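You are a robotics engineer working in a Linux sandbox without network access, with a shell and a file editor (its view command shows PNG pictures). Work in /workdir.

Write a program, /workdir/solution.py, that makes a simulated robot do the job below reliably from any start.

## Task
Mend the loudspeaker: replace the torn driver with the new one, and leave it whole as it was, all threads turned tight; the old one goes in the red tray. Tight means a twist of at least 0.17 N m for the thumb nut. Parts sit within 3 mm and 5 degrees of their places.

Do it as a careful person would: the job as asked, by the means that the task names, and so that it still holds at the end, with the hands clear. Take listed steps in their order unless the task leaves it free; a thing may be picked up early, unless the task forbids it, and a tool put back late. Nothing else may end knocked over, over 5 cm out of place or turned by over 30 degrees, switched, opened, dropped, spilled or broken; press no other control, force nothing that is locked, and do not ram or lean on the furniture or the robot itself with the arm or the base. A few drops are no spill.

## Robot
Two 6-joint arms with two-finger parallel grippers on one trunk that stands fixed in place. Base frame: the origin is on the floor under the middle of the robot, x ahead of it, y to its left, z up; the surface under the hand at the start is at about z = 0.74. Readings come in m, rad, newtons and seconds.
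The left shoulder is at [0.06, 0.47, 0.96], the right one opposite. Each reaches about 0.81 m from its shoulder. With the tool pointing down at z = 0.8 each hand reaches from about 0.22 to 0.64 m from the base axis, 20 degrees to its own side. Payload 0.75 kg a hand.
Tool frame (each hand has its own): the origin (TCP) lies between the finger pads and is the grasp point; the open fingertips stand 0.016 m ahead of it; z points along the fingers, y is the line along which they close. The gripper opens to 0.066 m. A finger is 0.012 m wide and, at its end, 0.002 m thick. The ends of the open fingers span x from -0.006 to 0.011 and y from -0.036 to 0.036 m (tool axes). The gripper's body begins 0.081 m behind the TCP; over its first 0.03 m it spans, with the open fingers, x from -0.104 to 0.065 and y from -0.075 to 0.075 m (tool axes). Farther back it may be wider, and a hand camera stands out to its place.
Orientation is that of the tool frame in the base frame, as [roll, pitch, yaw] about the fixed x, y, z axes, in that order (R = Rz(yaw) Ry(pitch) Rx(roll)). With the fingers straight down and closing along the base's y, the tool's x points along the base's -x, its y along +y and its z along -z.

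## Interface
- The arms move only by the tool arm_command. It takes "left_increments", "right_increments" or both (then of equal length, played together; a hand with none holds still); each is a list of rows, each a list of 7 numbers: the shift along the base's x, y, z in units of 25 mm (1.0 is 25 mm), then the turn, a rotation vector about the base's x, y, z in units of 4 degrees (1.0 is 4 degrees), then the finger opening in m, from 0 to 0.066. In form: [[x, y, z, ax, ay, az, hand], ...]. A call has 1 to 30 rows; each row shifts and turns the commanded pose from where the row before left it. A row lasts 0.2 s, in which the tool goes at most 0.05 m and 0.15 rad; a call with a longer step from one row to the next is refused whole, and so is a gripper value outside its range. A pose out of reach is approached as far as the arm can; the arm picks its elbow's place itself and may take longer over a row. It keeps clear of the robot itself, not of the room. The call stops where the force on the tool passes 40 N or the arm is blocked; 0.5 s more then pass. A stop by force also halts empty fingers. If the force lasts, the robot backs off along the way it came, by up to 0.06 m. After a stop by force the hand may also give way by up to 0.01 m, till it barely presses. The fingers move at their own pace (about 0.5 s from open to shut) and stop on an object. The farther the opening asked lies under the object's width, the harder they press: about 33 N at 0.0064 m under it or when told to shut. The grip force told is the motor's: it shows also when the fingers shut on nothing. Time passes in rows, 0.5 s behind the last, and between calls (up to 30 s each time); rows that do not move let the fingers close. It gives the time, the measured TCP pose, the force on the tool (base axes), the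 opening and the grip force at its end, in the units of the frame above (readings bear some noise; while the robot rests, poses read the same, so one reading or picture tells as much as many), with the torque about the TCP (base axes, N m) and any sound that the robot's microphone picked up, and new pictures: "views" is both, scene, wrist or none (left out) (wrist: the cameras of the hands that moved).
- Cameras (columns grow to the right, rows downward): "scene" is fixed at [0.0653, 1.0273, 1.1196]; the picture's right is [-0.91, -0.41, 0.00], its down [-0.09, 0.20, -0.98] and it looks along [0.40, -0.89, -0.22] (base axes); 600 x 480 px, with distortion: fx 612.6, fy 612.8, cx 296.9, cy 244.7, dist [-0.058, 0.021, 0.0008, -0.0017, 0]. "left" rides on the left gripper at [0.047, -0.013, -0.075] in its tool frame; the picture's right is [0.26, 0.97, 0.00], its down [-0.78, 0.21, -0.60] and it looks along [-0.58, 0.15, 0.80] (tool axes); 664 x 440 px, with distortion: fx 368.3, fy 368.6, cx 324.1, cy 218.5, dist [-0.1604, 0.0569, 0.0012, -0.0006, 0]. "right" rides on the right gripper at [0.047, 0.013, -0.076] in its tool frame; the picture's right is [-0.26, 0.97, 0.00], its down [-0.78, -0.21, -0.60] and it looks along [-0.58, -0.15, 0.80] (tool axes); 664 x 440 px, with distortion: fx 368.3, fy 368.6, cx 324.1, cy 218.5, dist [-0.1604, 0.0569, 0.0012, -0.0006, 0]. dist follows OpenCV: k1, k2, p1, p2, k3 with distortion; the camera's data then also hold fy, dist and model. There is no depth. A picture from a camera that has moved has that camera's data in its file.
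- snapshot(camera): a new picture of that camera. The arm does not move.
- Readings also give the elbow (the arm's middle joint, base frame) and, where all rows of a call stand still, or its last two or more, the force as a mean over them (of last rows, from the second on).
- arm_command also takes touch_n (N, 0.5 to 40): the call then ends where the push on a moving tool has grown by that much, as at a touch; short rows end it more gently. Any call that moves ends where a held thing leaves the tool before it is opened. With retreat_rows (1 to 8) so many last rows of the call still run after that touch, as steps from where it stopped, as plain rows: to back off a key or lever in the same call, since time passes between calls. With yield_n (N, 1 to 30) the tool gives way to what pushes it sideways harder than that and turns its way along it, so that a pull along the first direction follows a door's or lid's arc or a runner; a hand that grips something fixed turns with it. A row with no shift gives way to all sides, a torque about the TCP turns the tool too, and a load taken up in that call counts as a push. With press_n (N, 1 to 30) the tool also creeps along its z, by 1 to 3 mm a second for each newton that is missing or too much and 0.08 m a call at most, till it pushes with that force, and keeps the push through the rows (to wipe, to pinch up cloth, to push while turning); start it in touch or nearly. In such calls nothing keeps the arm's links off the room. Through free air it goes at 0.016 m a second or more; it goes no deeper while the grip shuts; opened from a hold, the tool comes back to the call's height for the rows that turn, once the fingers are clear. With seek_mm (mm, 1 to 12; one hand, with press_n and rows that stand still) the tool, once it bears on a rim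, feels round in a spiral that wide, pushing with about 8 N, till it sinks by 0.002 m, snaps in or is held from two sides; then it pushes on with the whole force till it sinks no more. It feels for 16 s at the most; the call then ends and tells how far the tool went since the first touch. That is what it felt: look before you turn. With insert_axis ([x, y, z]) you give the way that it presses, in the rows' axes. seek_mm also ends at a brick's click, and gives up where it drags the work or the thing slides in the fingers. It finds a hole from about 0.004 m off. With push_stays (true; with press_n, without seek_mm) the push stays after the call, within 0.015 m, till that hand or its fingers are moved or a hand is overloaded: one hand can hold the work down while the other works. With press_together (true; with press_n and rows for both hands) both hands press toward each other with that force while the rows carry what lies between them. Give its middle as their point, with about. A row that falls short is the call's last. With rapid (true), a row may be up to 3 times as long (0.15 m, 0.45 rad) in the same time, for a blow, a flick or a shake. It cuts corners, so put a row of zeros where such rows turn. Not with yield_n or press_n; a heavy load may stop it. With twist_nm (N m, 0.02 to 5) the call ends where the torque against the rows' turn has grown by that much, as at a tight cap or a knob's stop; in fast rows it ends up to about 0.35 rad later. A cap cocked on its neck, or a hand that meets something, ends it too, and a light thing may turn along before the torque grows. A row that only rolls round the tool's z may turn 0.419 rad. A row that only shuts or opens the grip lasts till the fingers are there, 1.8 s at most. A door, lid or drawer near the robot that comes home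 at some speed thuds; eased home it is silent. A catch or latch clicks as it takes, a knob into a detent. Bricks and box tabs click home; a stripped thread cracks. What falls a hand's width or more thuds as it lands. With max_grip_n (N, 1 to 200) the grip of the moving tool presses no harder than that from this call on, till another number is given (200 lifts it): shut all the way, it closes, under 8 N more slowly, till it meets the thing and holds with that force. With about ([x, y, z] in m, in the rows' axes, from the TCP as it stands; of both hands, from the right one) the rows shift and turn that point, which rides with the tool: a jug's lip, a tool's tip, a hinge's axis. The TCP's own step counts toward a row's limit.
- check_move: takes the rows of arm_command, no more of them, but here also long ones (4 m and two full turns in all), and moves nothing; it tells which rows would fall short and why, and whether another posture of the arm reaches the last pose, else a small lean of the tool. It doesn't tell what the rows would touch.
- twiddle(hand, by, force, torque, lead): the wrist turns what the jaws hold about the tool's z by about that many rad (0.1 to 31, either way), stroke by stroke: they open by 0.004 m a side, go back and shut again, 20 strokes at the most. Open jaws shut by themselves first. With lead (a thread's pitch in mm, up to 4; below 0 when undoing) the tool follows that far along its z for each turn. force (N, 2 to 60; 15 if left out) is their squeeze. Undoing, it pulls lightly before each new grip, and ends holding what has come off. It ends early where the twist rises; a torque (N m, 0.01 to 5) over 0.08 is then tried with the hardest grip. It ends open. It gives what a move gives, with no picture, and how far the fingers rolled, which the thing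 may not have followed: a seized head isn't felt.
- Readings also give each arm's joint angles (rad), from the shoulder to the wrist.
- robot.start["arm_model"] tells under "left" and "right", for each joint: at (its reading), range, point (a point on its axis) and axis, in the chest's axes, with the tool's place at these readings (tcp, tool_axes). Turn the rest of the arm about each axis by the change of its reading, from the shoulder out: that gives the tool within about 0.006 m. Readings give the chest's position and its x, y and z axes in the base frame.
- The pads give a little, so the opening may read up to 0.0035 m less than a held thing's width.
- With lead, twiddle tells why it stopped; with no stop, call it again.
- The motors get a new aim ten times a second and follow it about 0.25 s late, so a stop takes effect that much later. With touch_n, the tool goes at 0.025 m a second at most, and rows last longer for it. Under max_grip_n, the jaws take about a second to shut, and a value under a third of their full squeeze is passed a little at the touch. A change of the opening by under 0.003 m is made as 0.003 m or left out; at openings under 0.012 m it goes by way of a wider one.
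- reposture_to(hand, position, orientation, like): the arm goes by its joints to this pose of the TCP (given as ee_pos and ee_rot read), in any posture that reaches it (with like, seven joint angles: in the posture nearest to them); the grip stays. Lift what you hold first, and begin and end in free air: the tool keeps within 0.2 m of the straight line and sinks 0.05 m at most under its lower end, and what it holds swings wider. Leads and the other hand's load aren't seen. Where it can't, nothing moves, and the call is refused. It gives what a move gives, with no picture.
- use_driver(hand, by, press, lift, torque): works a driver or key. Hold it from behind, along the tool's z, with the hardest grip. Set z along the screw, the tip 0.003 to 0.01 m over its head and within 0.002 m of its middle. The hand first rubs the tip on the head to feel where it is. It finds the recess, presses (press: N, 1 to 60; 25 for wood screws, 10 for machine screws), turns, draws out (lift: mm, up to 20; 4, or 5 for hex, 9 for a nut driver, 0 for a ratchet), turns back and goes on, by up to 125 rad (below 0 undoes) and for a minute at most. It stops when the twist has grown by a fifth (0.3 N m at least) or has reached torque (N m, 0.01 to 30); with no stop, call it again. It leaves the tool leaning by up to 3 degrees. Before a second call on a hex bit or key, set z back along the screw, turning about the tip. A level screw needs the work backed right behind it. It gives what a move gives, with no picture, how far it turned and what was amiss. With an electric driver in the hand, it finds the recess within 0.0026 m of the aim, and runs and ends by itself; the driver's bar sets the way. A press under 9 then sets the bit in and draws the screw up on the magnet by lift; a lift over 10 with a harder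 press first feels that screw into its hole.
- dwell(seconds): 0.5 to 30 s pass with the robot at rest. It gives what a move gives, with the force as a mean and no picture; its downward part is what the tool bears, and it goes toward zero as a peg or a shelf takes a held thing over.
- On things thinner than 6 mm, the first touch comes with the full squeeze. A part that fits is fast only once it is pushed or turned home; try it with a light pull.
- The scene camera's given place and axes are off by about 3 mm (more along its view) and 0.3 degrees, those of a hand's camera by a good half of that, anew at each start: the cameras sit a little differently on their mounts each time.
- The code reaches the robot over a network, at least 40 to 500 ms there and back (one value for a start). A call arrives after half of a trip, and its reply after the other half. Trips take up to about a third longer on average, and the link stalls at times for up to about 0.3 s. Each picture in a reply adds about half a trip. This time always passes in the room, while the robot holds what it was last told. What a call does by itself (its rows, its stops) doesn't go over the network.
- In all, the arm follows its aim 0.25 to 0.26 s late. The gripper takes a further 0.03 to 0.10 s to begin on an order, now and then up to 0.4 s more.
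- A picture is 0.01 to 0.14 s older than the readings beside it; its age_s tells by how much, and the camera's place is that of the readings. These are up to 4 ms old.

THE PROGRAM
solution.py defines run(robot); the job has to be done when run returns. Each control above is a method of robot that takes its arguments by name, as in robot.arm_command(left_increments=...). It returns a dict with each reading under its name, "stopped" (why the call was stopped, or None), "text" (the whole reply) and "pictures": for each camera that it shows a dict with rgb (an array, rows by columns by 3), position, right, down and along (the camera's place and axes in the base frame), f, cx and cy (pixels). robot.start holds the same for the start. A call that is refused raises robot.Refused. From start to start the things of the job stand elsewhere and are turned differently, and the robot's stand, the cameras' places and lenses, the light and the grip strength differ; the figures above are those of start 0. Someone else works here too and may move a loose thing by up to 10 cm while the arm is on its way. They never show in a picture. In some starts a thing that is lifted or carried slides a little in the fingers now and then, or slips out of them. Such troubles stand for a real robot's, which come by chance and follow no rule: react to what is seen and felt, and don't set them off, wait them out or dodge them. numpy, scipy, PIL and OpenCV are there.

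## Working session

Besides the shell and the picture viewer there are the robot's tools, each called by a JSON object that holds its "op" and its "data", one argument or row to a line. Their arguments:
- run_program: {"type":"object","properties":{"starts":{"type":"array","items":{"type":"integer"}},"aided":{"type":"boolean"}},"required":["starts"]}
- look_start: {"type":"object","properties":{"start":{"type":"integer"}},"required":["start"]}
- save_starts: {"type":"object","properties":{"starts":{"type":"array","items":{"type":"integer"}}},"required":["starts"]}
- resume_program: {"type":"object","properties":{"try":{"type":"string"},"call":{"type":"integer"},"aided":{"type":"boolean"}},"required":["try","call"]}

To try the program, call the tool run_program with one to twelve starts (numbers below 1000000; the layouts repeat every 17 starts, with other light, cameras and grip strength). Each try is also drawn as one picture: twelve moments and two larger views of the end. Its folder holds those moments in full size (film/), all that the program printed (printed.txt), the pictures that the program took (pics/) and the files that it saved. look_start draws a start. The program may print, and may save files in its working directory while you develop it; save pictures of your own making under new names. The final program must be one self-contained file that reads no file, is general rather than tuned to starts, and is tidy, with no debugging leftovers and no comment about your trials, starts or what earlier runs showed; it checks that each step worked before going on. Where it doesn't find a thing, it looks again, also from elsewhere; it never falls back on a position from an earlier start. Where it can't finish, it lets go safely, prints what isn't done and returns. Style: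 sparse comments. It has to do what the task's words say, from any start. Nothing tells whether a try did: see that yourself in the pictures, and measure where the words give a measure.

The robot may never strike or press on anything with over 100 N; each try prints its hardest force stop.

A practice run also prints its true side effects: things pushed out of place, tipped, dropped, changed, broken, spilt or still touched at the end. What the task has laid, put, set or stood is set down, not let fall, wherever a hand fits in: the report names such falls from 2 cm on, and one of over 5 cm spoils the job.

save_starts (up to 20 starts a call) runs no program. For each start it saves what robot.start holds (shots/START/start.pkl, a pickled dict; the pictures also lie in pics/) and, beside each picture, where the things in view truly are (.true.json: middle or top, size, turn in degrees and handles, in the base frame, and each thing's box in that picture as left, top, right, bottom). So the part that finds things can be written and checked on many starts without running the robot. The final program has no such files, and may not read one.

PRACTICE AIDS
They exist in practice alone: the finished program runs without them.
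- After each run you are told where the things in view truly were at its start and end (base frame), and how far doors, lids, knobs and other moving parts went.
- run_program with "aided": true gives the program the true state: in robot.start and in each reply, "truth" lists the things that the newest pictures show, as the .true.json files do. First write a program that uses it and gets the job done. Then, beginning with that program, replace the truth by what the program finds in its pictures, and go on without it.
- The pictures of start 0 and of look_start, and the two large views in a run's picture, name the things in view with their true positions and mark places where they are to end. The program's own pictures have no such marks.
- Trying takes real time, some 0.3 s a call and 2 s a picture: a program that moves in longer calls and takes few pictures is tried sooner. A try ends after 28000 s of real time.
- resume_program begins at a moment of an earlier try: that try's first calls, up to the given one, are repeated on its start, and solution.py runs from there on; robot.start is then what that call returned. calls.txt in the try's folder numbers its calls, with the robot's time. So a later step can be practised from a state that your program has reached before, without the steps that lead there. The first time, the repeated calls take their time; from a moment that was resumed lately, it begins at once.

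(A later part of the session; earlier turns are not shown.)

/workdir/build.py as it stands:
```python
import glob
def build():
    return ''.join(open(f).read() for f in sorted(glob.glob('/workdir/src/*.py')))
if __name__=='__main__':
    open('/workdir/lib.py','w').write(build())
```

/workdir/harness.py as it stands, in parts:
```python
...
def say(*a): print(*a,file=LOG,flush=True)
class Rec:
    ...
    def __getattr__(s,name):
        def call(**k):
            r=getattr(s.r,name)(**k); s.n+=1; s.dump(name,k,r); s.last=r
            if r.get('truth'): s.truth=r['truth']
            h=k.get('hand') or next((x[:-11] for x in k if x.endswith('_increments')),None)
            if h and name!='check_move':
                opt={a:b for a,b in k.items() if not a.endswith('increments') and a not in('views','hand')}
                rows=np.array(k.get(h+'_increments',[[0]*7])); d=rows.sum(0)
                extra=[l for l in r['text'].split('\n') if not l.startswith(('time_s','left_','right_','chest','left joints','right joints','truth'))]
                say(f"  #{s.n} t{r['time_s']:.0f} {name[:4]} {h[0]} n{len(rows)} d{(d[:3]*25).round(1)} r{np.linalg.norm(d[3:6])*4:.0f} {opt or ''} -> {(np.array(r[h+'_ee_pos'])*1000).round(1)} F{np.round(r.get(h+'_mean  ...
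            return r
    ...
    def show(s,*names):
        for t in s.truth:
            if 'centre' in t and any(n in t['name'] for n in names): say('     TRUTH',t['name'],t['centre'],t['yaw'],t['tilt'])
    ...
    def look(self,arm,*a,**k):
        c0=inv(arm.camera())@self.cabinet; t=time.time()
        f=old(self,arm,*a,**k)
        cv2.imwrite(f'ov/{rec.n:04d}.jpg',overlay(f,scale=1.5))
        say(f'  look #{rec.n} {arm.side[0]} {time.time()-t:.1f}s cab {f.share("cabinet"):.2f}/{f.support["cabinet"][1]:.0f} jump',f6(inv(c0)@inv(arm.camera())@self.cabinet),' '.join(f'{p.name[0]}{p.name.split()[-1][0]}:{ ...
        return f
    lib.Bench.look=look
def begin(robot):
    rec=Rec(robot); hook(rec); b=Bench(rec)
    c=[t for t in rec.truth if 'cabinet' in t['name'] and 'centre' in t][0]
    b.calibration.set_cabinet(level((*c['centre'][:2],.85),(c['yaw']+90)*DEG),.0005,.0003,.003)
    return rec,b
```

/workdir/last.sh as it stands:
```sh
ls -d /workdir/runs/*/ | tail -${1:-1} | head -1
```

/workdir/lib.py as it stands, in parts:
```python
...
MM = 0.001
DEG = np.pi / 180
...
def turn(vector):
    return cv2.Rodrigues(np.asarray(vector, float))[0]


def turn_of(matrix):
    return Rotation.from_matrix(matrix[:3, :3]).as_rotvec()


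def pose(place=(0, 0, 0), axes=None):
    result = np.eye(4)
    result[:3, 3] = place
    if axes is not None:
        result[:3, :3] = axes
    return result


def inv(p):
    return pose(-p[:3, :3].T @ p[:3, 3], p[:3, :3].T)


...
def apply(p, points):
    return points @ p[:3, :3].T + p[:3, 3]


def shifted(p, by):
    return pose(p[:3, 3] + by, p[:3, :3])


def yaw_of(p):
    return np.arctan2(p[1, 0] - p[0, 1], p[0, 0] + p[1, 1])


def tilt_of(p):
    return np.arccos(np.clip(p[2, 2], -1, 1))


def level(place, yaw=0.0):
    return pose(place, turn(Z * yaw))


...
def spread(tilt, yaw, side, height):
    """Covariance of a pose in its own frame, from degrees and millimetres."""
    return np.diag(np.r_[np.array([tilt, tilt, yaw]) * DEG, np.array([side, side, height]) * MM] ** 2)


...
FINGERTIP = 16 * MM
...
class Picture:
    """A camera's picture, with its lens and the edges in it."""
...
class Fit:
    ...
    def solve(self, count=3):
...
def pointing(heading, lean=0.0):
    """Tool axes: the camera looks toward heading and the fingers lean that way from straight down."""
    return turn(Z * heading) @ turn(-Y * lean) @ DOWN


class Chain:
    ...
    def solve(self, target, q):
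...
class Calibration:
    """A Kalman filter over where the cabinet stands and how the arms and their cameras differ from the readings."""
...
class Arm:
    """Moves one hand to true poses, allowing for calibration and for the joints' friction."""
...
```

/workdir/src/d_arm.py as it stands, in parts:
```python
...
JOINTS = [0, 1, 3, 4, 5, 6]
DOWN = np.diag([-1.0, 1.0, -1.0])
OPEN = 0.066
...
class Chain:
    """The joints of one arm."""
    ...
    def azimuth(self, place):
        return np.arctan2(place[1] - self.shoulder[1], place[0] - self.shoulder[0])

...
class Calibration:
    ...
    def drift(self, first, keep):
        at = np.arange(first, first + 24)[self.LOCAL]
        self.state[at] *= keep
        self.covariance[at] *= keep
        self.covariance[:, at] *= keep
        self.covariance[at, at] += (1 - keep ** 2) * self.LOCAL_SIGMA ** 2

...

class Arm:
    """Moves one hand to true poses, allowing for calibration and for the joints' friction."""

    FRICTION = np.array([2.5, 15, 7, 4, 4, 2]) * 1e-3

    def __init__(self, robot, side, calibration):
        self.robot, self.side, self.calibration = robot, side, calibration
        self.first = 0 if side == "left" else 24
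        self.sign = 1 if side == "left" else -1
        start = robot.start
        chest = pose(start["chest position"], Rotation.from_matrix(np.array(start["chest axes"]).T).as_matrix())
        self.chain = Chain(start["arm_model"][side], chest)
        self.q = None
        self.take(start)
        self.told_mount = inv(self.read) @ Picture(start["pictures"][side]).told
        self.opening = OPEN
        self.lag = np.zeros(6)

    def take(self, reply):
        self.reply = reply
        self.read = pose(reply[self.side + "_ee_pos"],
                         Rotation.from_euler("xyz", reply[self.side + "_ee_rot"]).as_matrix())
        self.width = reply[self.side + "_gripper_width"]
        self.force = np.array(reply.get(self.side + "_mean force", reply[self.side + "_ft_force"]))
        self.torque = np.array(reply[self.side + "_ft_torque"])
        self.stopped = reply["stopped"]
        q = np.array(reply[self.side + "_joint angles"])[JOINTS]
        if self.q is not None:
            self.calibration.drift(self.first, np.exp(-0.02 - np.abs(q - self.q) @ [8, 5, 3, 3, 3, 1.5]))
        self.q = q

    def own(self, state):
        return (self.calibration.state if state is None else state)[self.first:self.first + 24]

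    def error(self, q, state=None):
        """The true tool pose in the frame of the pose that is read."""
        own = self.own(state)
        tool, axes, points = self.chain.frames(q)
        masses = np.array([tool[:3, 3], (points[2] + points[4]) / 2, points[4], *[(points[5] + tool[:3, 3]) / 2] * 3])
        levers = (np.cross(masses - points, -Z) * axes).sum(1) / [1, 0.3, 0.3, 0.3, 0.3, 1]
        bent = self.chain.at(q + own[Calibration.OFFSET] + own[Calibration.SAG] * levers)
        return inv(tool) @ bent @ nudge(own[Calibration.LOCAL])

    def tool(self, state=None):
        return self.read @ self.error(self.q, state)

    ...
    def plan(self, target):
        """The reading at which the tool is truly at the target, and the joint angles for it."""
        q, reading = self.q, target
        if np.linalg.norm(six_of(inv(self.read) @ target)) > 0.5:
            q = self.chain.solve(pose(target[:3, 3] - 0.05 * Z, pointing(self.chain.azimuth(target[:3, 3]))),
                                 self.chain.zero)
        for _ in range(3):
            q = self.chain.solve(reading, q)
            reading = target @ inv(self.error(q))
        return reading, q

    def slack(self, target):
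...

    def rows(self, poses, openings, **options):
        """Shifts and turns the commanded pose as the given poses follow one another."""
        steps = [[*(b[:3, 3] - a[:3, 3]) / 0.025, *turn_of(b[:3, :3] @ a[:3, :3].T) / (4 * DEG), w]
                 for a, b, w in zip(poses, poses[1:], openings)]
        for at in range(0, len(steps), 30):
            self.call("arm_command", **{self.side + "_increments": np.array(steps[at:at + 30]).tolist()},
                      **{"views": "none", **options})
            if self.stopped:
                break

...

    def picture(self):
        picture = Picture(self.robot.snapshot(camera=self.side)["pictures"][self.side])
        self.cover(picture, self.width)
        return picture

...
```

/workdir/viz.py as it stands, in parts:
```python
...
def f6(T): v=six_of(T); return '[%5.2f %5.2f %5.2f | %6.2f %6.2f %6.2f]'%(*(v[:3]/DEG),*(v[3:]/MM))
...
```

```bash
cd /workdir && cat $(sh last.sh)log.txt | cut -c1-250 | sed 's/ F\[.*//' | head -120
```

```text
  #1 t1 arm_ l n4 d[0. 0. 0.] r86  -> [ 323.5  140.5 1024.3]
      dq [    0.     0.     0.     2.     0. -1494.] dp [-0.1 -0.1  0. ]
  #2 t4 arm_ l n8 d[0. 0. 0.] r172  -> [ 323.6  141.5 1024.6]
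      dq [   0.    0.    0.   -3.    3. 2991.] dp [0.1 1.  0.3]
  #3 t6 arm_ l n8 d[0. 0. 0.] r172  -> [ 322.8  140.4 1024.7]
      dq [    0.     0.     0.     6.    -1. -2991.] dp [-0.8 -1.1  0.1]
  #4 t7 arm_ l n4 d[0. 0. 0.] r86  -> [ 322.8  140.4 1024.7]
      dq [   0.    0.    0.    0.    0. 1487.] dp [0. 0. 0.]
  #5 t8 arm_ r n4 d[0. 0. 0.] r86  -> [ 323.6 -141.  1025.9]
      dq [   7.    1.   -9.  -15.   14. 1503.] dp [ 0.1 -1.3  1.8]
  #6 t11 arm_ r n8 d[0. 0. 0.] r172  -> [ 322.5 -140.5 1024.9]
      dq [  -12.     2.     2.    29.     2. -3004.] dp [-1.1  0.5 -1. ]
  #7 t13 arm_ r n8 d[0. 0. 0.] r172  -> [ 323.  -140.9 1025.2]
      dq [  14.    0.   -2.  -33.    0. 3000.] dp [ 0.5 -0.4  0.3]
  #8 t14 arm_ r n4 d[0. 0. 0.] r86  -> [ 323.4 -138.9 1023.8]
      dq [   -5.     0.     5.    18.   -14. -1490.] dp [ 0.4  2.  -1.4]
  #9 t15 arm_ l n2 d[0. 0. 0.] r0  -> [ 323.   140.5 1025. ]
1 ok
  #10 t16 arm_ l n2 d[0. 0. 0.] r0  -> [ 323.1  140.7 1025. ]
2 ok
  #11 t17 arm_ l n2 d[0. 0. 0.] r0  -> [ 324.6  140.6 1024.3]
4 ok
  #12 t18 arm_ l n2 d[0. 0. 0.] r0  -> [ 326.1  140.5 1021.3]
8 ok
16 row 1 steps farther than a row can; nothing moved
  #13 t19 arm_ l n2 d[0. 0. 0.] r0  -> [ 325.4  140.  1021.2]
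0.1 ok
  #14 t20 arm_ l n2 d[0. 0. 0.] r0  -> [ 325.2  139.9 1021.2]
0.5 ok
2 row 1 steps farther than a row can; nothing moved
5 row 1 steps farther than a row can; nothing moved
  #15 t22 repo r n1 d[0 0 0] r0 {'position': [0.41, -0.1, 0.96], 'orientation': [-3.141592653589793, 0.0, -2.3415926535897933], 'like': [0.8134512871315597, 0.5616899542081377, 0.0, 1.0831782674118926, 0.00011224388958627087, 1.4974728287089347, 0.01
   off [ 0.03  1.43  0.14 |   4.09   0.91   7.30] [ -2.  -5. -18.   0.  -2.  -4.]
  #16 t23 arm_ r n4 d[0. 0. 0.] r86  -> [ 407.9 -101.3  951.3]
      dq [  -2.    4.   -5.    2.   -3. 1486.] dp [ 1.4  1.  -1.4]
  #17 t25 arm_ r n8 d[0. 0. 0.] r172  -> [ 408.7 -101.7  951.4]
      dq [    0.     1.     0.    -5.    -2. -2983.] dp [ 0.8 -0.4  0.1]
  #18 t28 arm_ r n8 d[0. 0. 0.] r172  -> [ 408.6 -100.9  951.7]
      dq [   0.    0.   -2.    5.   -2. 2984.] dp [-0.1  0.8  0.3]
  #19 t29 arm_ r n4 d[0. 0. 0.] r86  -> [ 408.7 -101.3  952.1]
      dq [    0.     2.    -3.    -4.     5. -1481.] dp [ 0.1 -0.4  0.4]
   off [ 0.09  1.09  0.54 |   1.84   0.03   7.90] [  0. -12.  -8.   2.   0. -10.]
  #20 t30 repo r n1 d[0 0 0] r0 {'position': [0.412, -0.1, 0.96], 'orientation': [-3.141592653589793, 0.0, -2.3415926535897933], 'like': [0.8106060283856619, 0.5674991732680827, 0.0, 1.0732765582984003, 0.00011012017867197416, 1.5015654281637243, 0.0
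   off [ 0.09  1.03  0.25 |   2.17   1.52   7.50] [ -2.  -7. -14.   2.   5.  -7.]
  #21 t31 arm_ r n4 d[0. 0. 0.] r86  -> [ 409.4 -100.7  952.1]
      dq [   0.    2.   -1.    2.    2. 1486.] dp [ 0.  -0.2 -0.4]
  #22 t33 arm_ r n8 d[0. 0. 0.] r172  -> [ 410.4 -101.   952.5]
      dq [    0.     3.    -7.    -3.     5. -2990.] dp [ 1.  -0.3  0.4]
  #23 t35 arm_ r n8 d[0. 0. 0.] r172  -> [ 410.3 -100.8  952. ]
      dq [  -1.    0.    1.    5.   -1. 2991.] dp [-0.1  0.2 -0.5]
  #24 t37 arm_ r n4 d[0. 0. 0.] r86  -> [ 410.7 -101.3  952. ]
      dq [    0.     0.     0.    -4.     0. -1490.] dp [ 0.4 -0.5  0. ]
   off [ 0.09  1.20  0.14 |   1.84   0.03   8.00] [ -1. -12.  -7.   2.  -1.  -4.]
  #25 t39 repo r n1 d[0 0 0] r0 {'position': [0.4, -0.3, 0.9], 'orientation': [3.1415926535897927, 0.19999999999999996, -2.741592653589793], 'like': [0.47141080950119035, 0.08692199281019314, 0.0, 2.0372410209801064, -0.019233460076792663, 0.81876358
   off [ 0.12  1.89  0.13 |   4.24  -0.38   8.63] [  0. -26.   4.  -0.  -8.  -2.]
  #26 t40 arm_ r n4 d[0. 0. 0.] r86  -> [ 397.6 -301.1  890.8]
      dq [   0.   -3.    6.    3.   -7. 1489.] dp [-0.3  0.2  0.1]
  #27 t42 arm_ r n8 d[0. 0. 0.] r172  -> [ 397.4 -301.5  890.7]
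      dq [   -2.    -2.     3.    -1.    -3. -2990.] dp [-0.2 -0.4 -0.1]
  #28 t44 arm_ r n8 d[0. 0. 0.] r172  -> [ 396.9 -302.   890.8]
      dq [   0.    0.    0.   -2.    3. 2991.] dp [-0.5 -0.5  0.1]
  #29 t46 arm_ r n4 d[0. 0. 0.] r86  -> [ 397.2 -301.5  891. ]
      dq [    2.    -2.     0.     0.    -1. -1487.] dp [0.3 0.5 0.2]
   off [ 0.13  1.43  0.19 |   4.89  -0.29   8.19] [  0. -19.  -5.  -0.  -0.  -5.]
time_s: 45.9
left_ee_pos: [0.3243, 0.1404, 1.0227]
left_ee_rot: [3.127, -0.012, 3.138]
left_ft_force: [0.0, -1.0, 0.3]
left_ft_torque: [-0.01, 0.02, -0.02]
left_gripper_width: 0.0659
left_grasp_force: 0.1
left_joint angles: [0.894, 0.232, 0.0, 1.393, 0.002, 1.538, 0.89]
left_elbow: [0.1389, 0.371, 1.238]
right_ee_pos: [0.3972, -0.3015, 0.891]
right_ee_rot: [-3.14, 0.175, -2.745]
right_ft_force: [2.3, 0.5, -0.5]
right_ft_torque: [0.01, 0.0, 0.0]
right_gripper_width: 0.0659
right_grasp_force: 0.1
right_joint angles: [0.471, 0.106, 0.0, 2.042, -0.019, 0.819, 0.087]
right_elbow: [0.141, -0.429, 1.252]
right joints allow a turn about the tool's z of: [2.967, -3.142]
chest position: [0.0001, -0.0001, 0.9598]
chest axes: [[1.0, 0.0, 0.0], [0.0, 1.0, 0.0], [0.0, 0.0, 1.0]]
right hand would fall short: row 1 (row 1: the arm is stretched; short by 0.236 m and 0.0 rad; no clear posture reaches the last pose from here)
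```

```bash
cd /workdir && cat > solution.py <<'EOF'
import sys; sys.path.insert(0,'/workdir')
from harness import *
def run(robot):
    cal=Calibration(); R=Arm(robot,'right',cal)
    def go(ds): R.call('arm_command',right_increments=[[*(np.array(d)/25),0,0,0,.066] for d in ds],views='none')
    for T in(pose([.41,-.067,.95],pointing(.85)),pose([.46,0.017,.95],pointing(.88,.2))):
        q=R.chain.solve(T,R.q)
        R.call('reposture_to',hand='right',position=T[:3,3].tolist(),orientation=Rotation.from_matrix(T[:3,:3]).as_euler('xyz').tolist(),like=np.insert(q,2,0).tolist())
        A=turn(Z*.85)
        P=lambda: (apply(R.read,Z*.02)-apply(T,Z*.02))@A*1000
        for n,d in((1,25),(4,25),(10,25)):
            o=[]
            for k in range(7):
                go([[0,0,d]]); go([[0,0,-d/n]]*n+[[0,0,0]]); o.append(P())
            o=np.array(o); say('rows',n,'mean',o.mean(0).round(1),'sd',o.std(0).round(2),'\n',o.T.round(1))
        o=[]
        for k in range(10): go([[0,0,-2]]); o.append(P())
        say('creep\n',np.array(o).T.round(1)); go([[0,0,20]])
        o=[]
        for k in range(8):
            rows=[]; p=np.zeros(3)
            for i in range(12):
                a=4*(1-(i+1)/12); n=a*np.array([np.cos(i*np.pi/2+k),np.sin(i*np.pi/2+k),0]); rows.append(n-p); p=n
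            go(rows); o.append(P())
        o=np.array(o); say('dither mean',o.mean(0).round(1),'sd',o.std(0).round(2),'\n',o.T.round(1))
EOF
```

```text
(no output)
```

{"op": "run_program", "data": {
  "starts": [0],
  "aided": true
}}

```text
start 0: the program crashed; ended at 88 s after 63 calls; force stops 0; side effects: none; picture: runs/010_start0/film.png
truly, at the start (base frame, m): new driver middle [0.364, -0.266, 0.774], turned -99.0 degrees; spacer sleeve middle [0.41, 0.067, 0.865], turned -90.0 degrees; spacer sleeve middle [0.41, -0.067, 0.865], turned -90.0 degrees; speaker guard middle [0.41, 0.0, 0.885], turned -90.0 degrees; thumb nut middle [0.41, 0.067, 0.888], turned -90.0 degrees; thumb nut middle [0.41, -0.067, 0.888], turned -90.0 degrees; torn driver middle [0.41, 0.0, 0.836], turned -90.0 degrees; red tray top [0.393, 0.32, 0.745], turned -109.0 degrees; loudspeaker cabinet middle [0.41, 0.0, 0.816], turned -90.0 degrees; red tray middle [0.393, 0.32, 0.754], turned -109.0 degrees; loudspeaker leaflet middle [0.637, 0.403, 0.873], turned -90.0 degrees
truly, at the end (base frame, m): new driver middle [0.364, -0.266, 0.774], turned -99.0 degrees; spacer sleeve middle [0.41, 0.067, 0.865], turned -90.0 degrees; spacer sleeve middle [0.41, -0.067, 0.865], turned -90.0 degrees; speaker guard middle [0.41, 0.0, 0.885], turned -90.0 degrees; thumb nut middle [0.41, 0.067, 0.888], turned -90.0 degrees; thumb nut middle [0.41, -0.067, 0.888], turned -90.0 degrees; torn driver middle [0.41, 0.0, 0.836], turned -90.0 degrees; red tray top [0.393, 0.32, 0.745], turned -109.0 degrees; loudspeaker cabinet middle [0.41, 0.0, 0.816], turned -90.0 degrees; red tray middle [0.393, 0.32, 0.754], turned -109.0 degrees; fittings tray middle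 [0.375, -0.1, 0.578], turned -90.0 degrees; valve tray middle [0.375, 0.195, 0.579], turned -90.0 degrees; loudspeaker leaflet middle [0.637, 0.403, 0.873], turned -90.0 degrees
Traceback (most recent call last):
  File "solution.py", line 8, in run
    R.call('reposture_to',hand='right',position=T[:3,3].tolist(),orientation=Rotation.from_matrix(T[:3,:3]).as_euler('xyz').tolist(),like=np.insert(q,2,0).tolist())
    ~~~~~~^^^^^^^^^^^^^^^^^^^^^^^^^^^^^^^^^^^^^^^^^^^^^^^^^^^^^^^^^^^^^^^^^^^^^^^^^^^^^^^^^^^^^^^^^^^^^^^^^^^^^^^^^^^^^^^^^^^^^^^^^^^^^^^^^^^^^^^^^^^^^^^^^^^^^^^^^^
  File "/workdir/lib.py", line 716, in call
    self.take(getattr(self.robot, control)(**arguments))
              ~~~~~~~~~~~~~~~~~~~~~~~~~~~~^^^^^^^^^^^^^
Refused: it found no way there; nothing moved
```

```bash
cd /workdir && cat $(sh last.sh)log.txt
```

```text
rows 1 mean [-2.   0.4 -7.6] sd [0.56 0.28 1.27] 
 [[ -2.6  -1.2  -1.9  -2.5  -2.6  -1.3  -2. ]
 [  0.9   0.5   0.6   0.2   0.2   0.    0.1]
 [ -7.5  -5.6  -7.5  -7.9 -10.   -6.5  -8. ]]
rows 4 mean [-1.6  0.2 -8.2] sd [0.58 0.16 1.47] 
 [[ -1.8  -0.8  -1.6  -0.7  -1.8  -2.5  -1.9]
 [  0.2   0.1   0.4   0.1   0.3   0.4  -0. ]
 [ -8.9  -6.1  -9.4  -6.2  -8.3 -10.4  -8.3]]
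rows 10 mean [-1.8  0.2 -7.9] sd [0.44 0.05 1.17] 
 [[-1.4 -2.3 -1.3 -1.5 -2.  -2.5 -1.4]
 [ 0.2  0.2  0.2  0.2  0.2  0.1  0.2]
 [-6.1 -9.  -8.  -7.5 -8.4 -9.8 -6.8]]
creep
 [[ -0.7  -1.6  -1.5  -1.5  -1.9  -1.5  -2.7  -2.4  -2.   -1.4]
 [  0.1   0.1   0.2   0.2   0.2   0.2   0.2   0.1   0.1   0.2]
 [ -8.  -11.8 -13.3 -14.7 -18.1 -18.3 -22.1 -23.1 -24.  -24.3]]
dither mean [ -2.5  -0.2 -10.9] sd [0.36 0.32 0.57] 
 [[ -2.5  -3.3  -2.3  -2.2  -2.4  -2.1  -2.4  -2.8]
 [  0.3  -0.1   0.4  -0.5  -0.5  -0.3  -0.4  -0.3]
 [-10.6 -11.6 -11.1  -9.7 -11.2 -10.4 -11.  -11.3]]
```

```bash
cd /workdir && python3 - <<'EOF'
s=open('src/d_arm.py').read()
a=s.index('class Arm:'); b=s.index('    def own(self, state):')
s=s[:a]+'''class Arm:
    """Moves one hand to true poses, allowing for calibration and for the joints' sag and friction."""

    FRICTION = np.array([2.0, 8, 3, 2, 2, 2]) * 1e-3

    def __init__(self, robot, side, calibration):
        self.robot, self.side, self.calibration = robot, side, calibration
        self.first = 0 if side == "left" else 24
        self.sign = 1 if side == "left" else -1
        start = robot.start
        chest = pose(start["chest position"], Rotation.from_matrix(np.array(start["chest axes"]).T).as_matrix())
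        self.chain = Chain(start["arm_model"][side], chest)
        self.q = None
        self.take(start)
        self.told_mount = inv(self.read) @ Picture(start["pictures"][side]).told
        self.opening = OPEN
        self.sag = np.array([0, -12, -6, 0, 0, 0]) * 1e-3
        self.lose_aim()

    def take(self, reply):
        self.reply = reply
        self.read = pose(reply[self.side + "_ee_pos"],
                         Rotation.from_euler("xyz", reply[self.side + "_ee_rot"]).as_matrix())
        self.width = reply[self.side + "_gripper_width"]
        self.squeeze = reply[self.side + "_grasp_force"]
        self.force = np.array(reply.get(self.side + "_mean force", reply[self.side + "_ft_force"]))
        self.torque = np.array(reply[self.side + "_ft_torque"])
        self.stopped = reply["stopped"]
        q = self.chain.solve(self.read, np.array(reply[self.side + "_joint angles"])[JOINTS])
        if self.q is not None:
            self.calibration.drift(self.first, np.exp(-0.02 - np.abs(q - self.q) @ [8, 5, 3, 3, 3, 1.5]))
        self.q = q

    def lose_aim(self):
        """After a stop the commanded pose can only be guessed, till the next reposture."""
        self.aim, self.aim_known = self.chain.at(self.q + self.sag), False

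'''+s[b:]
a=s.index('    def rows(self'); b=s.index('    def picture(self):')
s=s[:a]+'''    def rows(self, aims, openings=None, **options):
        """Leads the commanded pose through the given poses."""
        openings = [self.opening] * len(aims) if openings is None else openings
        self.opening = openings[-1]
        steps = [[*(b[:3, 3] - a[:3, 3]) / 0.025, *turn_of(b[:3, :3] @ a[:3, :3].T) / (4 * DEG), w]
                 for a, b, w in zip([self.aim] + aims, aims, openings)]
        for at in range(0, len(steps), 30):
            self.call("arm_command", **{self.side + "_increments": np.array(steps[at:at + 30]).tolist()},
                      views="none", **options)
            if self.stopped:
                return self.lose_aim()
        self.aim = aims[-1]

    def lead(self, target):
        """The joint angles to command, so that the tool comes to rest at the target."""
        q = self.plan(target)
        change = q - self.q
        lag = self.chain.solve(self.aim, self.q) - self.q
        wanted = self.sag + self.FRICTION * np.sign(change)
        share = np.where((wanted - lag) * change > 0, np.abs(change) / 0.004, np.abs(change) / 0.05 - 0.5)
        return q + lag + (wanted - lag) * share.clip(0, 1)

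    def learn_sag(self, before):
        lag = self.chain.solve(self.aim, self.q) - self.q
        moved = self.q - before
        sag = (lag - self.FRICTION * np.sign(moved)).clip(-0.06, 0.03)
        self.sag += 0.5 * (sag - self.sag) * (np.abs(moved) > 0.015) * [0, 1, 1, 0, 1, 0]

    def reposture(self, target):
        """Goes by the joints, in free air."""
        q = self.lead(target)
        aim = self.chain.at(q)
        self.call("reposture_to", hand=self.side, position=aim[:3, 3].tolist(), like=np.insert(q, 2, 0).tolist(),
                  orientation=Rotation.from_matrix(aim[:3, :3]).as_euler("xyz").tolist())
        self.aim, self.aim_known = aim, True

    def move(self, target, opening=None, pace=0.025, free=True):
        """One straight move."""
        if opening is not None:
            self.opening = opening
        before, first, last = self.q, self.chain.solve(self.aim, self.q), self.lead(target)
        start, end = self.aim, self.chain.at(last)
        shift, spin = end[:3, 3] - start[:3, 3], turn_of(inv(start) @ end)
        rolled = np.abs(last - first)[[0, 3, 5]].sum()
        wide = rolled > 1.5
        count = int(np.ceil(max(np.linalg.norm(shift) / pace, (wide * rolled + np.linalg.norm(spin)) / 0.13, 1)))
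        aims = [pose(start[:3, 3] + t * shift,
                     self.chain.at(first + t * (last - first))[:3, :3] if wide else start[:3, :3] @ turn(t * spin))
                for t in np.linspace(0, 1, count + 1)[1:]]
        self.rows(aims + [end])
        if free and not self.stopped:
            self.learn_sag(before)

    def roll(self, by, rise=0.0, step=0.4, **options):
        """Turns the wrist alone, clockwise from above."""
        parts = np.linspace(0, 1, int(np.ceil(abs(by) / step)) + 1)[1:]
        if len(parts):
            self.rows([shifted(self.aim @ level((0, 0, 0), by * t), Z * rise * t) for t in parts], **options)

    def miss(self, target, point=FINGERTIP * Z):
        """How far a point of the tool is from where the target puts it, and the tool's turn from the target."""
        tool = self.tool()
        return apply(target, point) - apply(tool, point), turn_of(target[:3, :3] @ tool[:3, :3].T)

    def settle(self, target, side=0.7 * MM, height=2 * MM, angle=1 * DEG, point=FINGERTIP * Z, tries=6):
        """Corrects only what is amiss, since every joint that is moved jumps a little."""
        ways = turn(Z * self.chain.azimuth(target[:3, 3]))
        for left in range(tries, -1, -1):
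            shift, spin = self.miss(target, point)
            if np.hypot(*shift[:2]) < side and abs(shift[2]) < height and np.linalg.norm(spin) < angle:
                return True
            if left:
                shift, spin = shift @ ways, spin @ ways
                shift = ways @ (shift * (np.abs(shift) > 0.55 * np.array([side, side, height])))
                spin = ways @ (spin * (np.abs(spin) > 0.55 * angle))
                tool = self.tool()
                axes = turn(spin) @ tool[:3, :3]
                self.move(pose(apply(tool, point) + shift - axes @ point, axes))
        return False

    def grip(self, opening):
        self.rows([self.aim] * 3, [opening] * 3)

'''+s[b:]
s=s.replace('''        """The reading at which the tool is truly at the target, and the joint angles for it."""''','''        """The joint readings at which the tool is truly at the target."""''').replace("        return reading, q\n","        return self.chain.solve(reading, q)\n")
s=s.replace("        for _ in range(3):\n            q = self.chain.solve(reading, q)","        for _ in range(2):\n            q = self.chain.solve(reading, q)")
open('src/d_arm.py','w').write(s)
h=open('harness.py').read()
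h=h.replace("opt={a:b for a,b in k.items() if not a.endswith('increments') and a not in('views','hand')}","opt={a:b for a,b in k.items() if not a.endswith('increments') and a not in('views','hand','position','orientation','like')}")
h=h.replace("def begin(robot):","""    oldm=lib.Arm.move
    def move(self,target,*a,**k):
        q0=self.q; oldm(self,target,*a,**k); s,r=self.miss(target); A=turn(Z*self.chain.azimuth(target[:3,3]))
        say('      miss',(s@A/MM).round(1),(r@A/DEG).round(1),'dq',((self.q-q0)*1000).round(),'lag',((self.chain.solve(self.aim,self.q)-self.q)*1000).round(),'sag',(self.sag[[1,2,4]]*1000).round())
    lib.Arm.move=move
def begin(robot):""")
open('harness.py','w').write(h)
EOF
python3 build.py; cat > solution.py <<'EOF'
import sys; sys.path.insert(0,'/workdir')
from harness import *
def run(robot):
    rec,b=begin(robot); L,R=b.arms; nut=b.nuts[1]
    L.reposture(pose([.27,.38,1.0],pointing(-.4)))
    def grasp(z,h): return pose(apply(b.cabinet,np.array([0,-.067,z])),pointing(h))
    az=R.chain.azimuth(grasp(0,0)[:3,3])
    R.reposture(shifted(grasp(.11,az-.3),[-.04,-.03,0])); b.look(R)
    R.move(grasp(.075,az),.04); b.look(R)
    R.move(grasp(.051,az),pace=.01); R.settle(grasp(.051,az)); b.look(R)
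    R.roll(2.7-R.q[5])
    rel=lambda s: say('   ',s,f6(level((0,0,0),0)@inv(b.cabinet)@pose(R.tool()[:3,3])),'tilt %.1f'%(tilt_of(R.tool()@pose(axes=DOWN))/DEG))
    for k in range(16):
        t=R.tool(); h=yaw_of(t@pose(axes=DOWN))
        z=nut.where[2,3]+.020
        R.settle(grasp(z,h),side=1.2*MM,height=2*MM,angle=1.5*DEG,tries=4)
        R.grip(.021); rel('gripped')
        z0=R.tool()[2,3]; a0=R.aim
        R.rows([shifted(R.aim,Z*.007)])
        R.roll(-2.7-R.q[5],rise=0.86*MM); rel('rolled')
        say('   rose',(R.tool()[2,3]-z0)/MM)
        nut.where=shifted(nut.where,[0,0,.86*MM]); nut.doubt=spread(.2,.7,.3,2.0)
        b.look(R); rec.show('nut','cabinet'); say(k,'held nut',f6(nut.where))
        if nut.where[2,3]>.044: break
        R.rows([shifted(R.aim,-Z*.007)]*3,[R.opening,.036,.036])
        R.roll(2.7-R.q[5]); rel('back')
        b.look(R); rec.show('nut'); say(k,'free nut',f6(nut.where))
EOF
```

```text
(no output)
```

{"op": "run_program", "data": {
  "starts": [0],
  "aided": true
}}

```text
start 0: the program ran to its end; ended at 220 s after 152 calls; force stops 0; side effects: none; picture: runs/011_start0/film.png
truly, at the start (base frame, m): new driver middle [0.364, -0.266, 0.774], turned -99.0 degrees; spacer sleeve middle [0.41, 0.067, 0.865], turned -90.0 degrees; spacer sleeve middle [0.41, -0.067, 0.865], turned -90.0 degrees; speaker guard middle [0.41, 0.0, 0.885], turned -90.0 degrees; thumb nut middle [0.41, 0.067, 0.888], turned -90.0 degrees; thumb nut middle [0.41, -0.067, 0.888], turned -90.0 degrees; torn driver middle [0.41, 0.0, 0.836], turned -90.0 degrees; red tray top [0.393, 0.32, 0.745], turned -109.0 degrees; loudspeaker cabinet middle [0.41, 0.0, 0.816], turned -90.0 degrees; red tray middle [0.393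, 0.32, 0.754], turned -109.0 degrees; loudspeaker leaflet middle [0.637, 0.403, 0.873], turned -90.0 degrees
truly, at the end (base frame, m): new driver middle [0.364, -0.266, 0.774], turned -99.0 degrees; spacer sleeve middle [0.411, 0.06, 0.865], turned -92.0 degrees; spacer sleeve middle [0.405, -0.074, 0.865], turned -92.0 degrees; speaker guard middle [0.408, -0.007, 0.885], turned -92.0 degrees; thumb nut middle [0.411, 0.06, 0.888], turned -92.0 degrees; thumb nut middle [0.451, -0.342, 0.753], turned -62.0 degrees; torn driver middle [0.408, -0.007, 0.836], turned -92.0 degrees; red tray top [0.393, 0.32, 0.745], turned -109.0 degrees; loudspeaker cabinet middle [0.408, -0.007, 0.816], turned -92.0 degrees; red tray middle [0.393, 0.32, 0.754], turned -109.0 degrees; fittings tray middle [0.375, -0.1, 0.578], turned -90.0 degrees; loudspeaker leaflet middle [0.637, 0.403, 0.873], turned -90.0 degrees; valve tray middle [0.375, 0.195, 0.579], turned -90.0 degrees
```

```bash
cd /workdir && cat $(sh last.sh)log.txt | cut -c1-200 | head -50;  grep -E "nut \[|rose" $(sh last.sh)log.txt | grep -v "0.067, 0.888\] -90"
```

```text
  #1 t2 repo l n1 d[0 0 0] r0  -> [ 269.6  379.3 1002.3] F[ 1.9 -0.3  0.9] T[0.02, 0.04, -0.01] w65.9 g0
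  #2 t3 repo r n1 d[0 0 0] r0  -> [368.7 -99.1 957.9] F[-2.7 -2.8  0.2] T[-0.03, 0.11, -0.03] w65.9 g0
  look #3 r 1.6s cab 0.70/481 jump [ 0.38  1.55 -1.30 |  -0.54  -2.07   0.51] rn:0.64/96 rs:0.43/16 gg:0.73/444 td:0.79/261
  #4 t5 arm_ r n4 d[ 39.5  27.4 -34. ] r16  -> [408.1 -71.3 921.6] F[-2.8 -2.9 -0.3] T[-0.01, -0.04, -0.03] w40.0 g0
      miss [ 3.2 -0.4  4.2] [-0.  -0.5 -0.2] dq [ -33.  217. -249.   25.   43. -318.] lag [ -3.   0. -31.   2.  11.   0.] sag [-10. -17.   4.]
  look #5 r 1.8s cab 0.71/335 jump [ 0.20  0.14 -0.05 |  -0.63  -0.06   0.48] rn:0.66/135 rs:0.49/16 gg:0.71/612 td:0.68/362
  #6 t7 arm_ r n4 d[  0.6   0.3 -24.6] r0  -> [410.2 -68.4 902. ] F[0.1 0.2 1.1] T[-0.09, 0.08, 0.04] w40.0 g0
      miss [-0.9 -0.6 -0. ] [ 0.2 -0.3 -0.1] dq [  1.  23.  24.   0. -52.   2.] lag [-5. -8.  2.  5. -9.  1.] sag [-13.  -9.  -1.]
  #7 t8 arm_ r n2 d[ 0.2 -0.6  6.6] r1  -> [411.  -70.3 899.3] F[1.7 1.3 0.2] T[0.01, 0.02, 0.06] w40.0 g0
      miss [0.1 1.2 2.7] [-0.3 -0.1  0.4] dq [-5. -1. 11.  5. -9.  1.] lag [ -1. -23.  -3.   0.  -3.  -2.] sag [-13.  -9.  -1.]
  #8 t9 arm_ r n2 d[-0.6  2.4  5.5] r0  -> [411.  -70.5 899.4] F[ 2.7  2.7 -0.8] T[-0.08, 0.05, 0.0] w40.0 g0
      miss [0.2 1.3 2.6] [-0.  0.  0.] dq [-0. -1.  1. -0. -0. -0.] lag [  3. -25. -18.   0.   8.   3.] sag [-13.  -9.  -1.]
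  #9 t10 arm_ r n2 d[-1.1  0.8  2.6] r0  -> [409.9 -70.2 899.7] F[ 0.3 -0.2 -1.6] T[0.07, -0.07, 0.03] w40.0 g0
      miss [0.5 0.3 2.3] [-0.  -0.1 -0.1] dq [ 2. -1.  0.  0.  2. -0.] lag [  4. -26. -24.   0.  13.   6.] sag [-13.  -9.  -1.]
  #10 t11 arm_ r n2 d[ 0.2  0.2 -2.3] r0  -> [409.8 -68.7 904.7] F[-2.  -2.3 -1.1] T[0.1, -0.04, 0.02] w40.0 g0
      miss [-0.3 -1.1 -2.7] [-0.  0.  0.] dq [  2.   1. -19.  -0.  18.   3.] lag [  2. -17. -16.   0.   4.   3.] sag [-13. -11.   0.]
  #11 t12 arm_ r n2 d[ 0.5 -1.7 -8.1] r0  -> [410.1 -68.  904.1] F[0.3 0.3 0.7] T[-0.02, 0.03, -0.01] w40.0 g0
      miss [-0.8 -1.  -2.1] [-0.   0.2  0.1] dq [ 0.  1.  0.  0. -4.  1.] lag [ -1. -10.  -3.   0.  -5.  -1.] sag [-13. -11.   0.]
  #12 t13 arm_ r n2 d[ 0.5 -1.2  2.4] r0  -> [409.3 -69.6 898.7] F[2.  3.4 0.6] T[-0.05, 0.08, 0.03] w40.0 g0
      miss [ 0.8 -0.6  3.3] [-0.  -0.2 -0. ] dq [ -1.  -1.  20.   0. -16.  -1.] lag [ -3. -21. -10.   0.   2.  -2.] sag [-13. -12.   2.]
  look #13 r 1.3s cab 0.67/308 jump [ 0.19  0.06  0.00 |  -0.36   0.32   0.26] rn:0.57/158 gg:0.67/602 td:0.67/357
  #14 t16 arm_ r n7 d[0. 0. 0.] r154  -> [410.6 -70.6 899.5] F[ 1.9  2.4 -0.6] T[-0.03, 0.03, 0.06] w40.0 g0
  #15 t16 arm_ r n2 d[-0.3  1.8  1.2] r0  -> [410.2 -70.1 899.6] F[-1.1 -1.2 -1. ] T[0.09, -0.06, 0.0] w40.0 g0
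      miss [0.6 0.5 2.2] [ 0.1 -0.   0.2] dq [ 2.  1. -2. -1.  1.  5.] lag [  2. -13. -24.  -1.  12.   4.] sag [-13. -12.   2.]
  #16 t18 arm_ r n2 d[0.  0.  3.9] r0  -> [410.5 -69.4 903.6] F[-1.2 -1.9  0. ] T[0.12, -0.07, 0.01] w40.0 g0
      miss [-0.8 -0.2 -1.8] [-0.   0.1  0. ] dq [  0.  -1. -11.   1.  11.   0.] lag [  2. -17. -17.  -1.   7.   3.] sag [-13. -12.   2.]
  #17 t19 arm_ r n3 d[0. 0. 0.] r0  -> [409.7 -69.1 903.7] F[-2.2 -2.2 -0.2] T[0.15, 0.01, 0.05] w23.7 g13
    gripped [ 0.00  0.00 -0.02 |  -0.40 -66.76  52.71] tilt 0.4
  #18 t20 arm_ r n1 d[0. 0. 7.] r0  -> [408.6 -69.6 904.1] F[ -3.4  -2.8 -10. ] T[0.11, -0.08, -0.01] w23.7 g13
  #19 t23 arm_ r n14 d[0.  0.  0.9] r309  -> [407.6 -69.7 905.3] F[-3.4 -1.6 -0.8] T[-0.08, -0.01, 0.0] w23.7 g13
    rolled [ 0.00  0.00 -0.02 |  -2.46 -67.37  54.28] tilt 1.4
   rose 1.563029181035791
  look #20 r 1.9s cab 0.72/126 jump [ 0.25  0.10 -0.84 |  -0.89  -0.56   0.07] rn:0.48/107 rs:0.34/20 gg:0.65/918 td:0.72/446
     TRUTH thumb nut [0.41, 0.066, 0.888] -91.0 0
     TRUTH thumb nut [0.408, -0.068, 0.889] -142.0 0
     TRUTH loudspeaker cabinet [0.409, -0.001, 0.816] -91.0 0
0 held nut [-0.04  0.11 -0.00 |   0.05 -66.40  33.13]
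  #21 t25 arm_ r n3 d[ 0.  0. -7.] r0  -> [409.  -68.1 903.3] F[3.1 3.5 0.4] T[-0.03, 0.09, 0.01] w35.6 g0
  #22 t28 arm_ r n14 d[0. 0. 0.] r309  -> [409.3 -68.7 901.9] F[-0.4 -0.3 -0.8] T[0.09, 0.0, -0.01] w35.6 g0
    back [ 0.00  0.00 -0.01 |  -0.22 -66.15  50.92] tilt 0.8
  look #23 r 2.0s cab 0.81/205 jump [-0.11  0.06 -0.24 |  -1.07  -0.31  -0.01] rn:0.60/169 rs:0.69/5 gg:0.70/828 td:0.74/346
     TRUTH thumb nut [0.41, 0.066, 0.888] -91.0 0
     TRUTH thumb nut [0.408, -0.068, 0.889] -142.0 0
0 free nut [-0.05  0.08 -0.00 |  -0.22 -66.40  32.41]
  #24 t30 arm_ r n2 d[-1.7 -1.9  0.1] r0  -> [408.5 -70.1 900.7] F[ 3.4  4.  -0.3] T[-0.02, 0.1, 0.0] w35.6 g0
      miss [0.5 0.3 2.8] [-0.  -0.5  0.4] dq [-1.  1.  3.  1.  4.  5.] lag [ -1. -31.  -5.   0.  -1.   2.] sag [-13. -12.   2.]
  #25 t31 arm_ r n2 d[-0.2 -0.3  2.8] r1  -> [407.9 -70.5 901.8] F[ 2.9  3.6 -0.7] T[-0.06, 0.0, 0.0] w35.6 g0
      miss [ 0.6 -0.3  1.7] [ 0.1 -0.2 -0. ] dq [  1. -18.  28.  -1. -26.   0.] lag [ -1. -34.  -6.   1.  -1.   2.] sag [-20. -10.   2.]
  #26 t32 arm_ r n3 d[0. 0. 0.] r0  -> [407.6 -70.4 901.9] F[ 0.9  1.7 -0.2] T[0.01, -0.11, 0.06] w23.9 g16
    gripped [ 0.00  0.00 -0.02 |  -0.97 -67.74  50.83] tilt 0.3
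   rose 1.563029181035791
     TRUTH thumb nut [0.41, 0.066, 0.888] -91.0 0
     TRUTH thumb nut [0.408, -0.068, 0.889] -142.0 0
0 held nut [-0.04  0.11 -0.00 |   0.05 -66.40  33.13]
     TRUTH thumb nut [0.41, 0.066, 0.888] -91.0 0
     TRUTH thumb nut [0.408, -0.068, 0.889] -142.0 0
0 free nut [-0.05  0.08 -0.00 |  -0.22 -66.40  32.41]
   rose 3.230604932228154
     TRUTH thumb nut [0.41, 0.064, 0.888] -92.0 0
     TRUTH thumb nut [0.406, -0.07, 0.889] 160.0 0
1 held nut [-0.01 -0.09  0.00 |  -0.64 -66.56  34.58]
     TRUTH thumb nut [0.41, 0.064, 0.888] -92.0 0
     TRUTH thumb nut [0.406, -0.07, 0.889] 160.0 0
1 free nut [-0.02 -0.08  0.00 |  -0.66 -66.44  33.09]
   rose 3.56035989581327
     TRUTH thumb nut [0.41, 0.063, 0.888] -92.0 0
     TRUTH thumb nut [0.405, -0.071, 0.89] 99.0 0
2 held nut [ 0.02 -0.14  0.00 |  -0.86 -66.76  34.60]
     TRUTH thumb nut [0.41, 0.063, 0.888] -92.0 0
     TRUTH thumb nut [0.405, -0.071, 0.89] 99.0 0
2 free nut [-0.02 -0.10  0.01 |  -0.73 -66.58  33.75]
   rose 3.952206408721848
     TRUTH thumb nut [0.41, 0.062, 0.888] -92.0 0
     TRUTH thumb nut [0.405, -0.072, 0.891] 39.0 0
3 held nut [-0.00 -0.09  0.01 |  -0.80 -66.93  34.71]
     TRUTH thumb nut [0.41, 0.062, 0.888] -92.0 0
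     TRUTH thumb nut [0.405, -0.072, 0.891] 39.0 0
3 free nut [-0.04 -0.02  0.01 |  -0.81 -66.68  34.36]
   rose 4.103748356017123
     TRUTH thumb nut [0.411, 0.061, 0.888] -93.0 0
     TRUTH thumb nut [0.405, -0.073, 0.892] -22.0 0
4 held nut [ 0.01 -0.04  0.01 |  -0.87 -67.22  35.56]
     TRUTH thumb nut [0.411, 0.061, 0.888] -93.0 0
     TRUTH thumb nut [0.405, -0.073, 0.892] -22.0 0
4 free nut [-0.04  0.02  0.01 |  -0.85 -66.84  35.10]
   rose 6.4888960977026455
     TRUTH thumb nut [0.411, 0.061, 0.888] -93.0 0
     TRUTH thumb nut [0.404, -0.073, 0.893] -83.0 0
5 held nut [ 0.00 -0.03  0.01 |  -0.98 -67.21  36.57]
     TRUTH thumb nut [0.411, 0.061, 0.888] -93.0 0
     TRUTH thumb nut [0.404, -0.073, 0.893] -83.0 0
5 free nut [-0.02  0.02  0.01 |  -0.91 -67.04  35.93]
   rose 1.097606415331076
     TRUTH thumb nut [0.411, 0.061, 0.888] -93.0 0
     TRUTH thumb nut [0.404, -0.073, 0.894] -140.0 0
6 held nut [ 0.01 -0.02  0.01 |  -0.99 -67.31  37.16]
     TRUTH thumb nut [0.411, 0.061, 0.888] -93.0 0
     TRUTH thumb nut [0.404, -0.073, 0.894] -140.0 0
6 free nut [-0.01  0.02  0.01 |  -0.78 -67.04  36.75]
   rose 4.340205386928586
     TRUTH thumb nut [0.411, 0.06, 0.888] -92.0 0
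     TRUTH thumb nut [0.405, -0.073, 0.896] 162.0 2
7 held nut [-0.01 -0.04  0.01 |  -0.96 -67.04  39.22]
     TRUTH thumb nut [0.411, 0.06, 0.888] -92.0 0
     TRUTH thumb nut [0.405, -0.074, 0.894] 162.0 0
7 free nut [ 0.02 -0.04  0.01 |  -0.65 -67.13  37.27]
   rose 7.132196356763543
     TRUTH thumb nut [0.411, 0.06, 0.888] -92.0 0
     TRUTH thumb nut [0.403, -0.074, 0.901] 107.0 1
8 held nut [ 0.02 -0.04  0.01 |  -0.65 -67.13  38.13]
     TRUTH thumb nut [0.411, 0.06, 0.888] -92.0 0
     TRUTH thumb nut [0.451, -0.342, 0.753] -62.0 90
8 free nut [ 0.02 -0.04  0.01 |  -0.65 -67.13  38.13]
   rose 12.383346750722168
     TRUTH thumb nut [0.411, 0.06, 0.888] -92.0 0
     TRUTH thumb nut [0.451, -0.342, 0.753] -62.0 90
9 held nut [ 0.02 -0.04  0.01 |  -0.65 -67.13  38.99]
     TRUTH thumb nut [0.411, 0.06, 0.888] -92.0 0
     TRUTH thumb nut [0.451, -0.342, 0.753] -62.0 90
9 free nut [ 0.02 -0.04  0.01 |  -0.65 -67.13  38.99]
   rose 8.328171520150528
     TRUTH thumb nut [0.411, 0.06, 0.888] -92.0 0
     TRUTH thumb nut [0.451, -0.342, 0.753] -62.0 90
10 held nut [ 0.02 -0.04  0.01 |  -0.65 -67.13  39.85]
     TRUTH thumb nut [0.411, 0.06, 0.888] -92.0 0
     TRUTH thumb nut [0.451, -0.342, 0.753] -62.0 90
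10 free nut [ 0.02 -0.04  0.01 |  -0.65 -67.13  39.85]
   rose 7.412086921297245
     TRUTH thumb nut [0.411, 0.06, 0.888] -92.0 0
     TRUTH thumb nut [0.451, -0.342, 0.753] -62.0 90
11 held nut [ 0.02 -0.04  0.01 |  -0.65 -67.13  40.71]
     TRUTH thumb nut [0.411, 0.06, 0.888] -92.0 0
     TRUTH thumb nut [0.451, -0.342, 0.753] -62.0 90
11 free nut [ 0.02 -0.04  0.01 |  -0.65 -67.13  40.71]
   rose 3.8203865968248207
     TRUTH thumb nut [0.411, 0.06, 0.888] -92.0 0
     TRUTH thumb nut [0.451, -0.342, 0.753] -62.0 90
12 held nut [ 0.02 -0.04  0.01 |  -0.65 -67.13  41.57]
     TRUTH thumb nut [0.411, 0.06, 0.888] -92.0 0
     TRUTH thumb nut [0.451, -0.342, 0.753] -62.0 90
12 free nut [ 0.02 -0.04  0.01 |  -0.65 -67.13  41.57]
   rose 9.145025709073273
     TRUTH thumb nut [0.411, 0.06, 0.888] -92.0 0
     TRUTH thumb nut [0.451, -0.342, 0.753] -62.0 90
13 held nut [ 0.02 -0.04  0.01 |  -0.65 -67.13  42.43]
     TRUTH thumb nut [0.411, 0.06, 0.888] -92.0 0
     TRUTH thumb nut [0.451, -0.342, 0.753] -62.0 90
13 free nut [ 0.02 -0.04  0.01 |  -0.65 -67.13  42.43]
   rose 8.022475775445791
     TRUTH thumb nut [0.411, 0.06, 0.888] -92.0 0
     TRUTH thumb nut [0.451, -0.342, 0.753] -62.0 90
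14 held nut [ 0.02 -0.04  0.01 |  -0.65 -67.13  43.29]
     TRUTH thumb nut [0.411, 0.06, 0.888] -92.0 0
     TRUTH thumb nut [0.451, -0.342, 0.753] -62.0 90
14 free nut [ 0.02 -0.04  0.01 |  -0.65 -67.13  43.29]
   rose 6.4754526722220485
     TRUTH thumb nut [0.411, 0.06, 0.888] -92.0 0
     TRUTH thumb nut [0.451, -0.342, 0.753] -62.0 90
15 held nut [ 0.02 -0.04  0.01 |  -0.65 -67.13  44.15]
```

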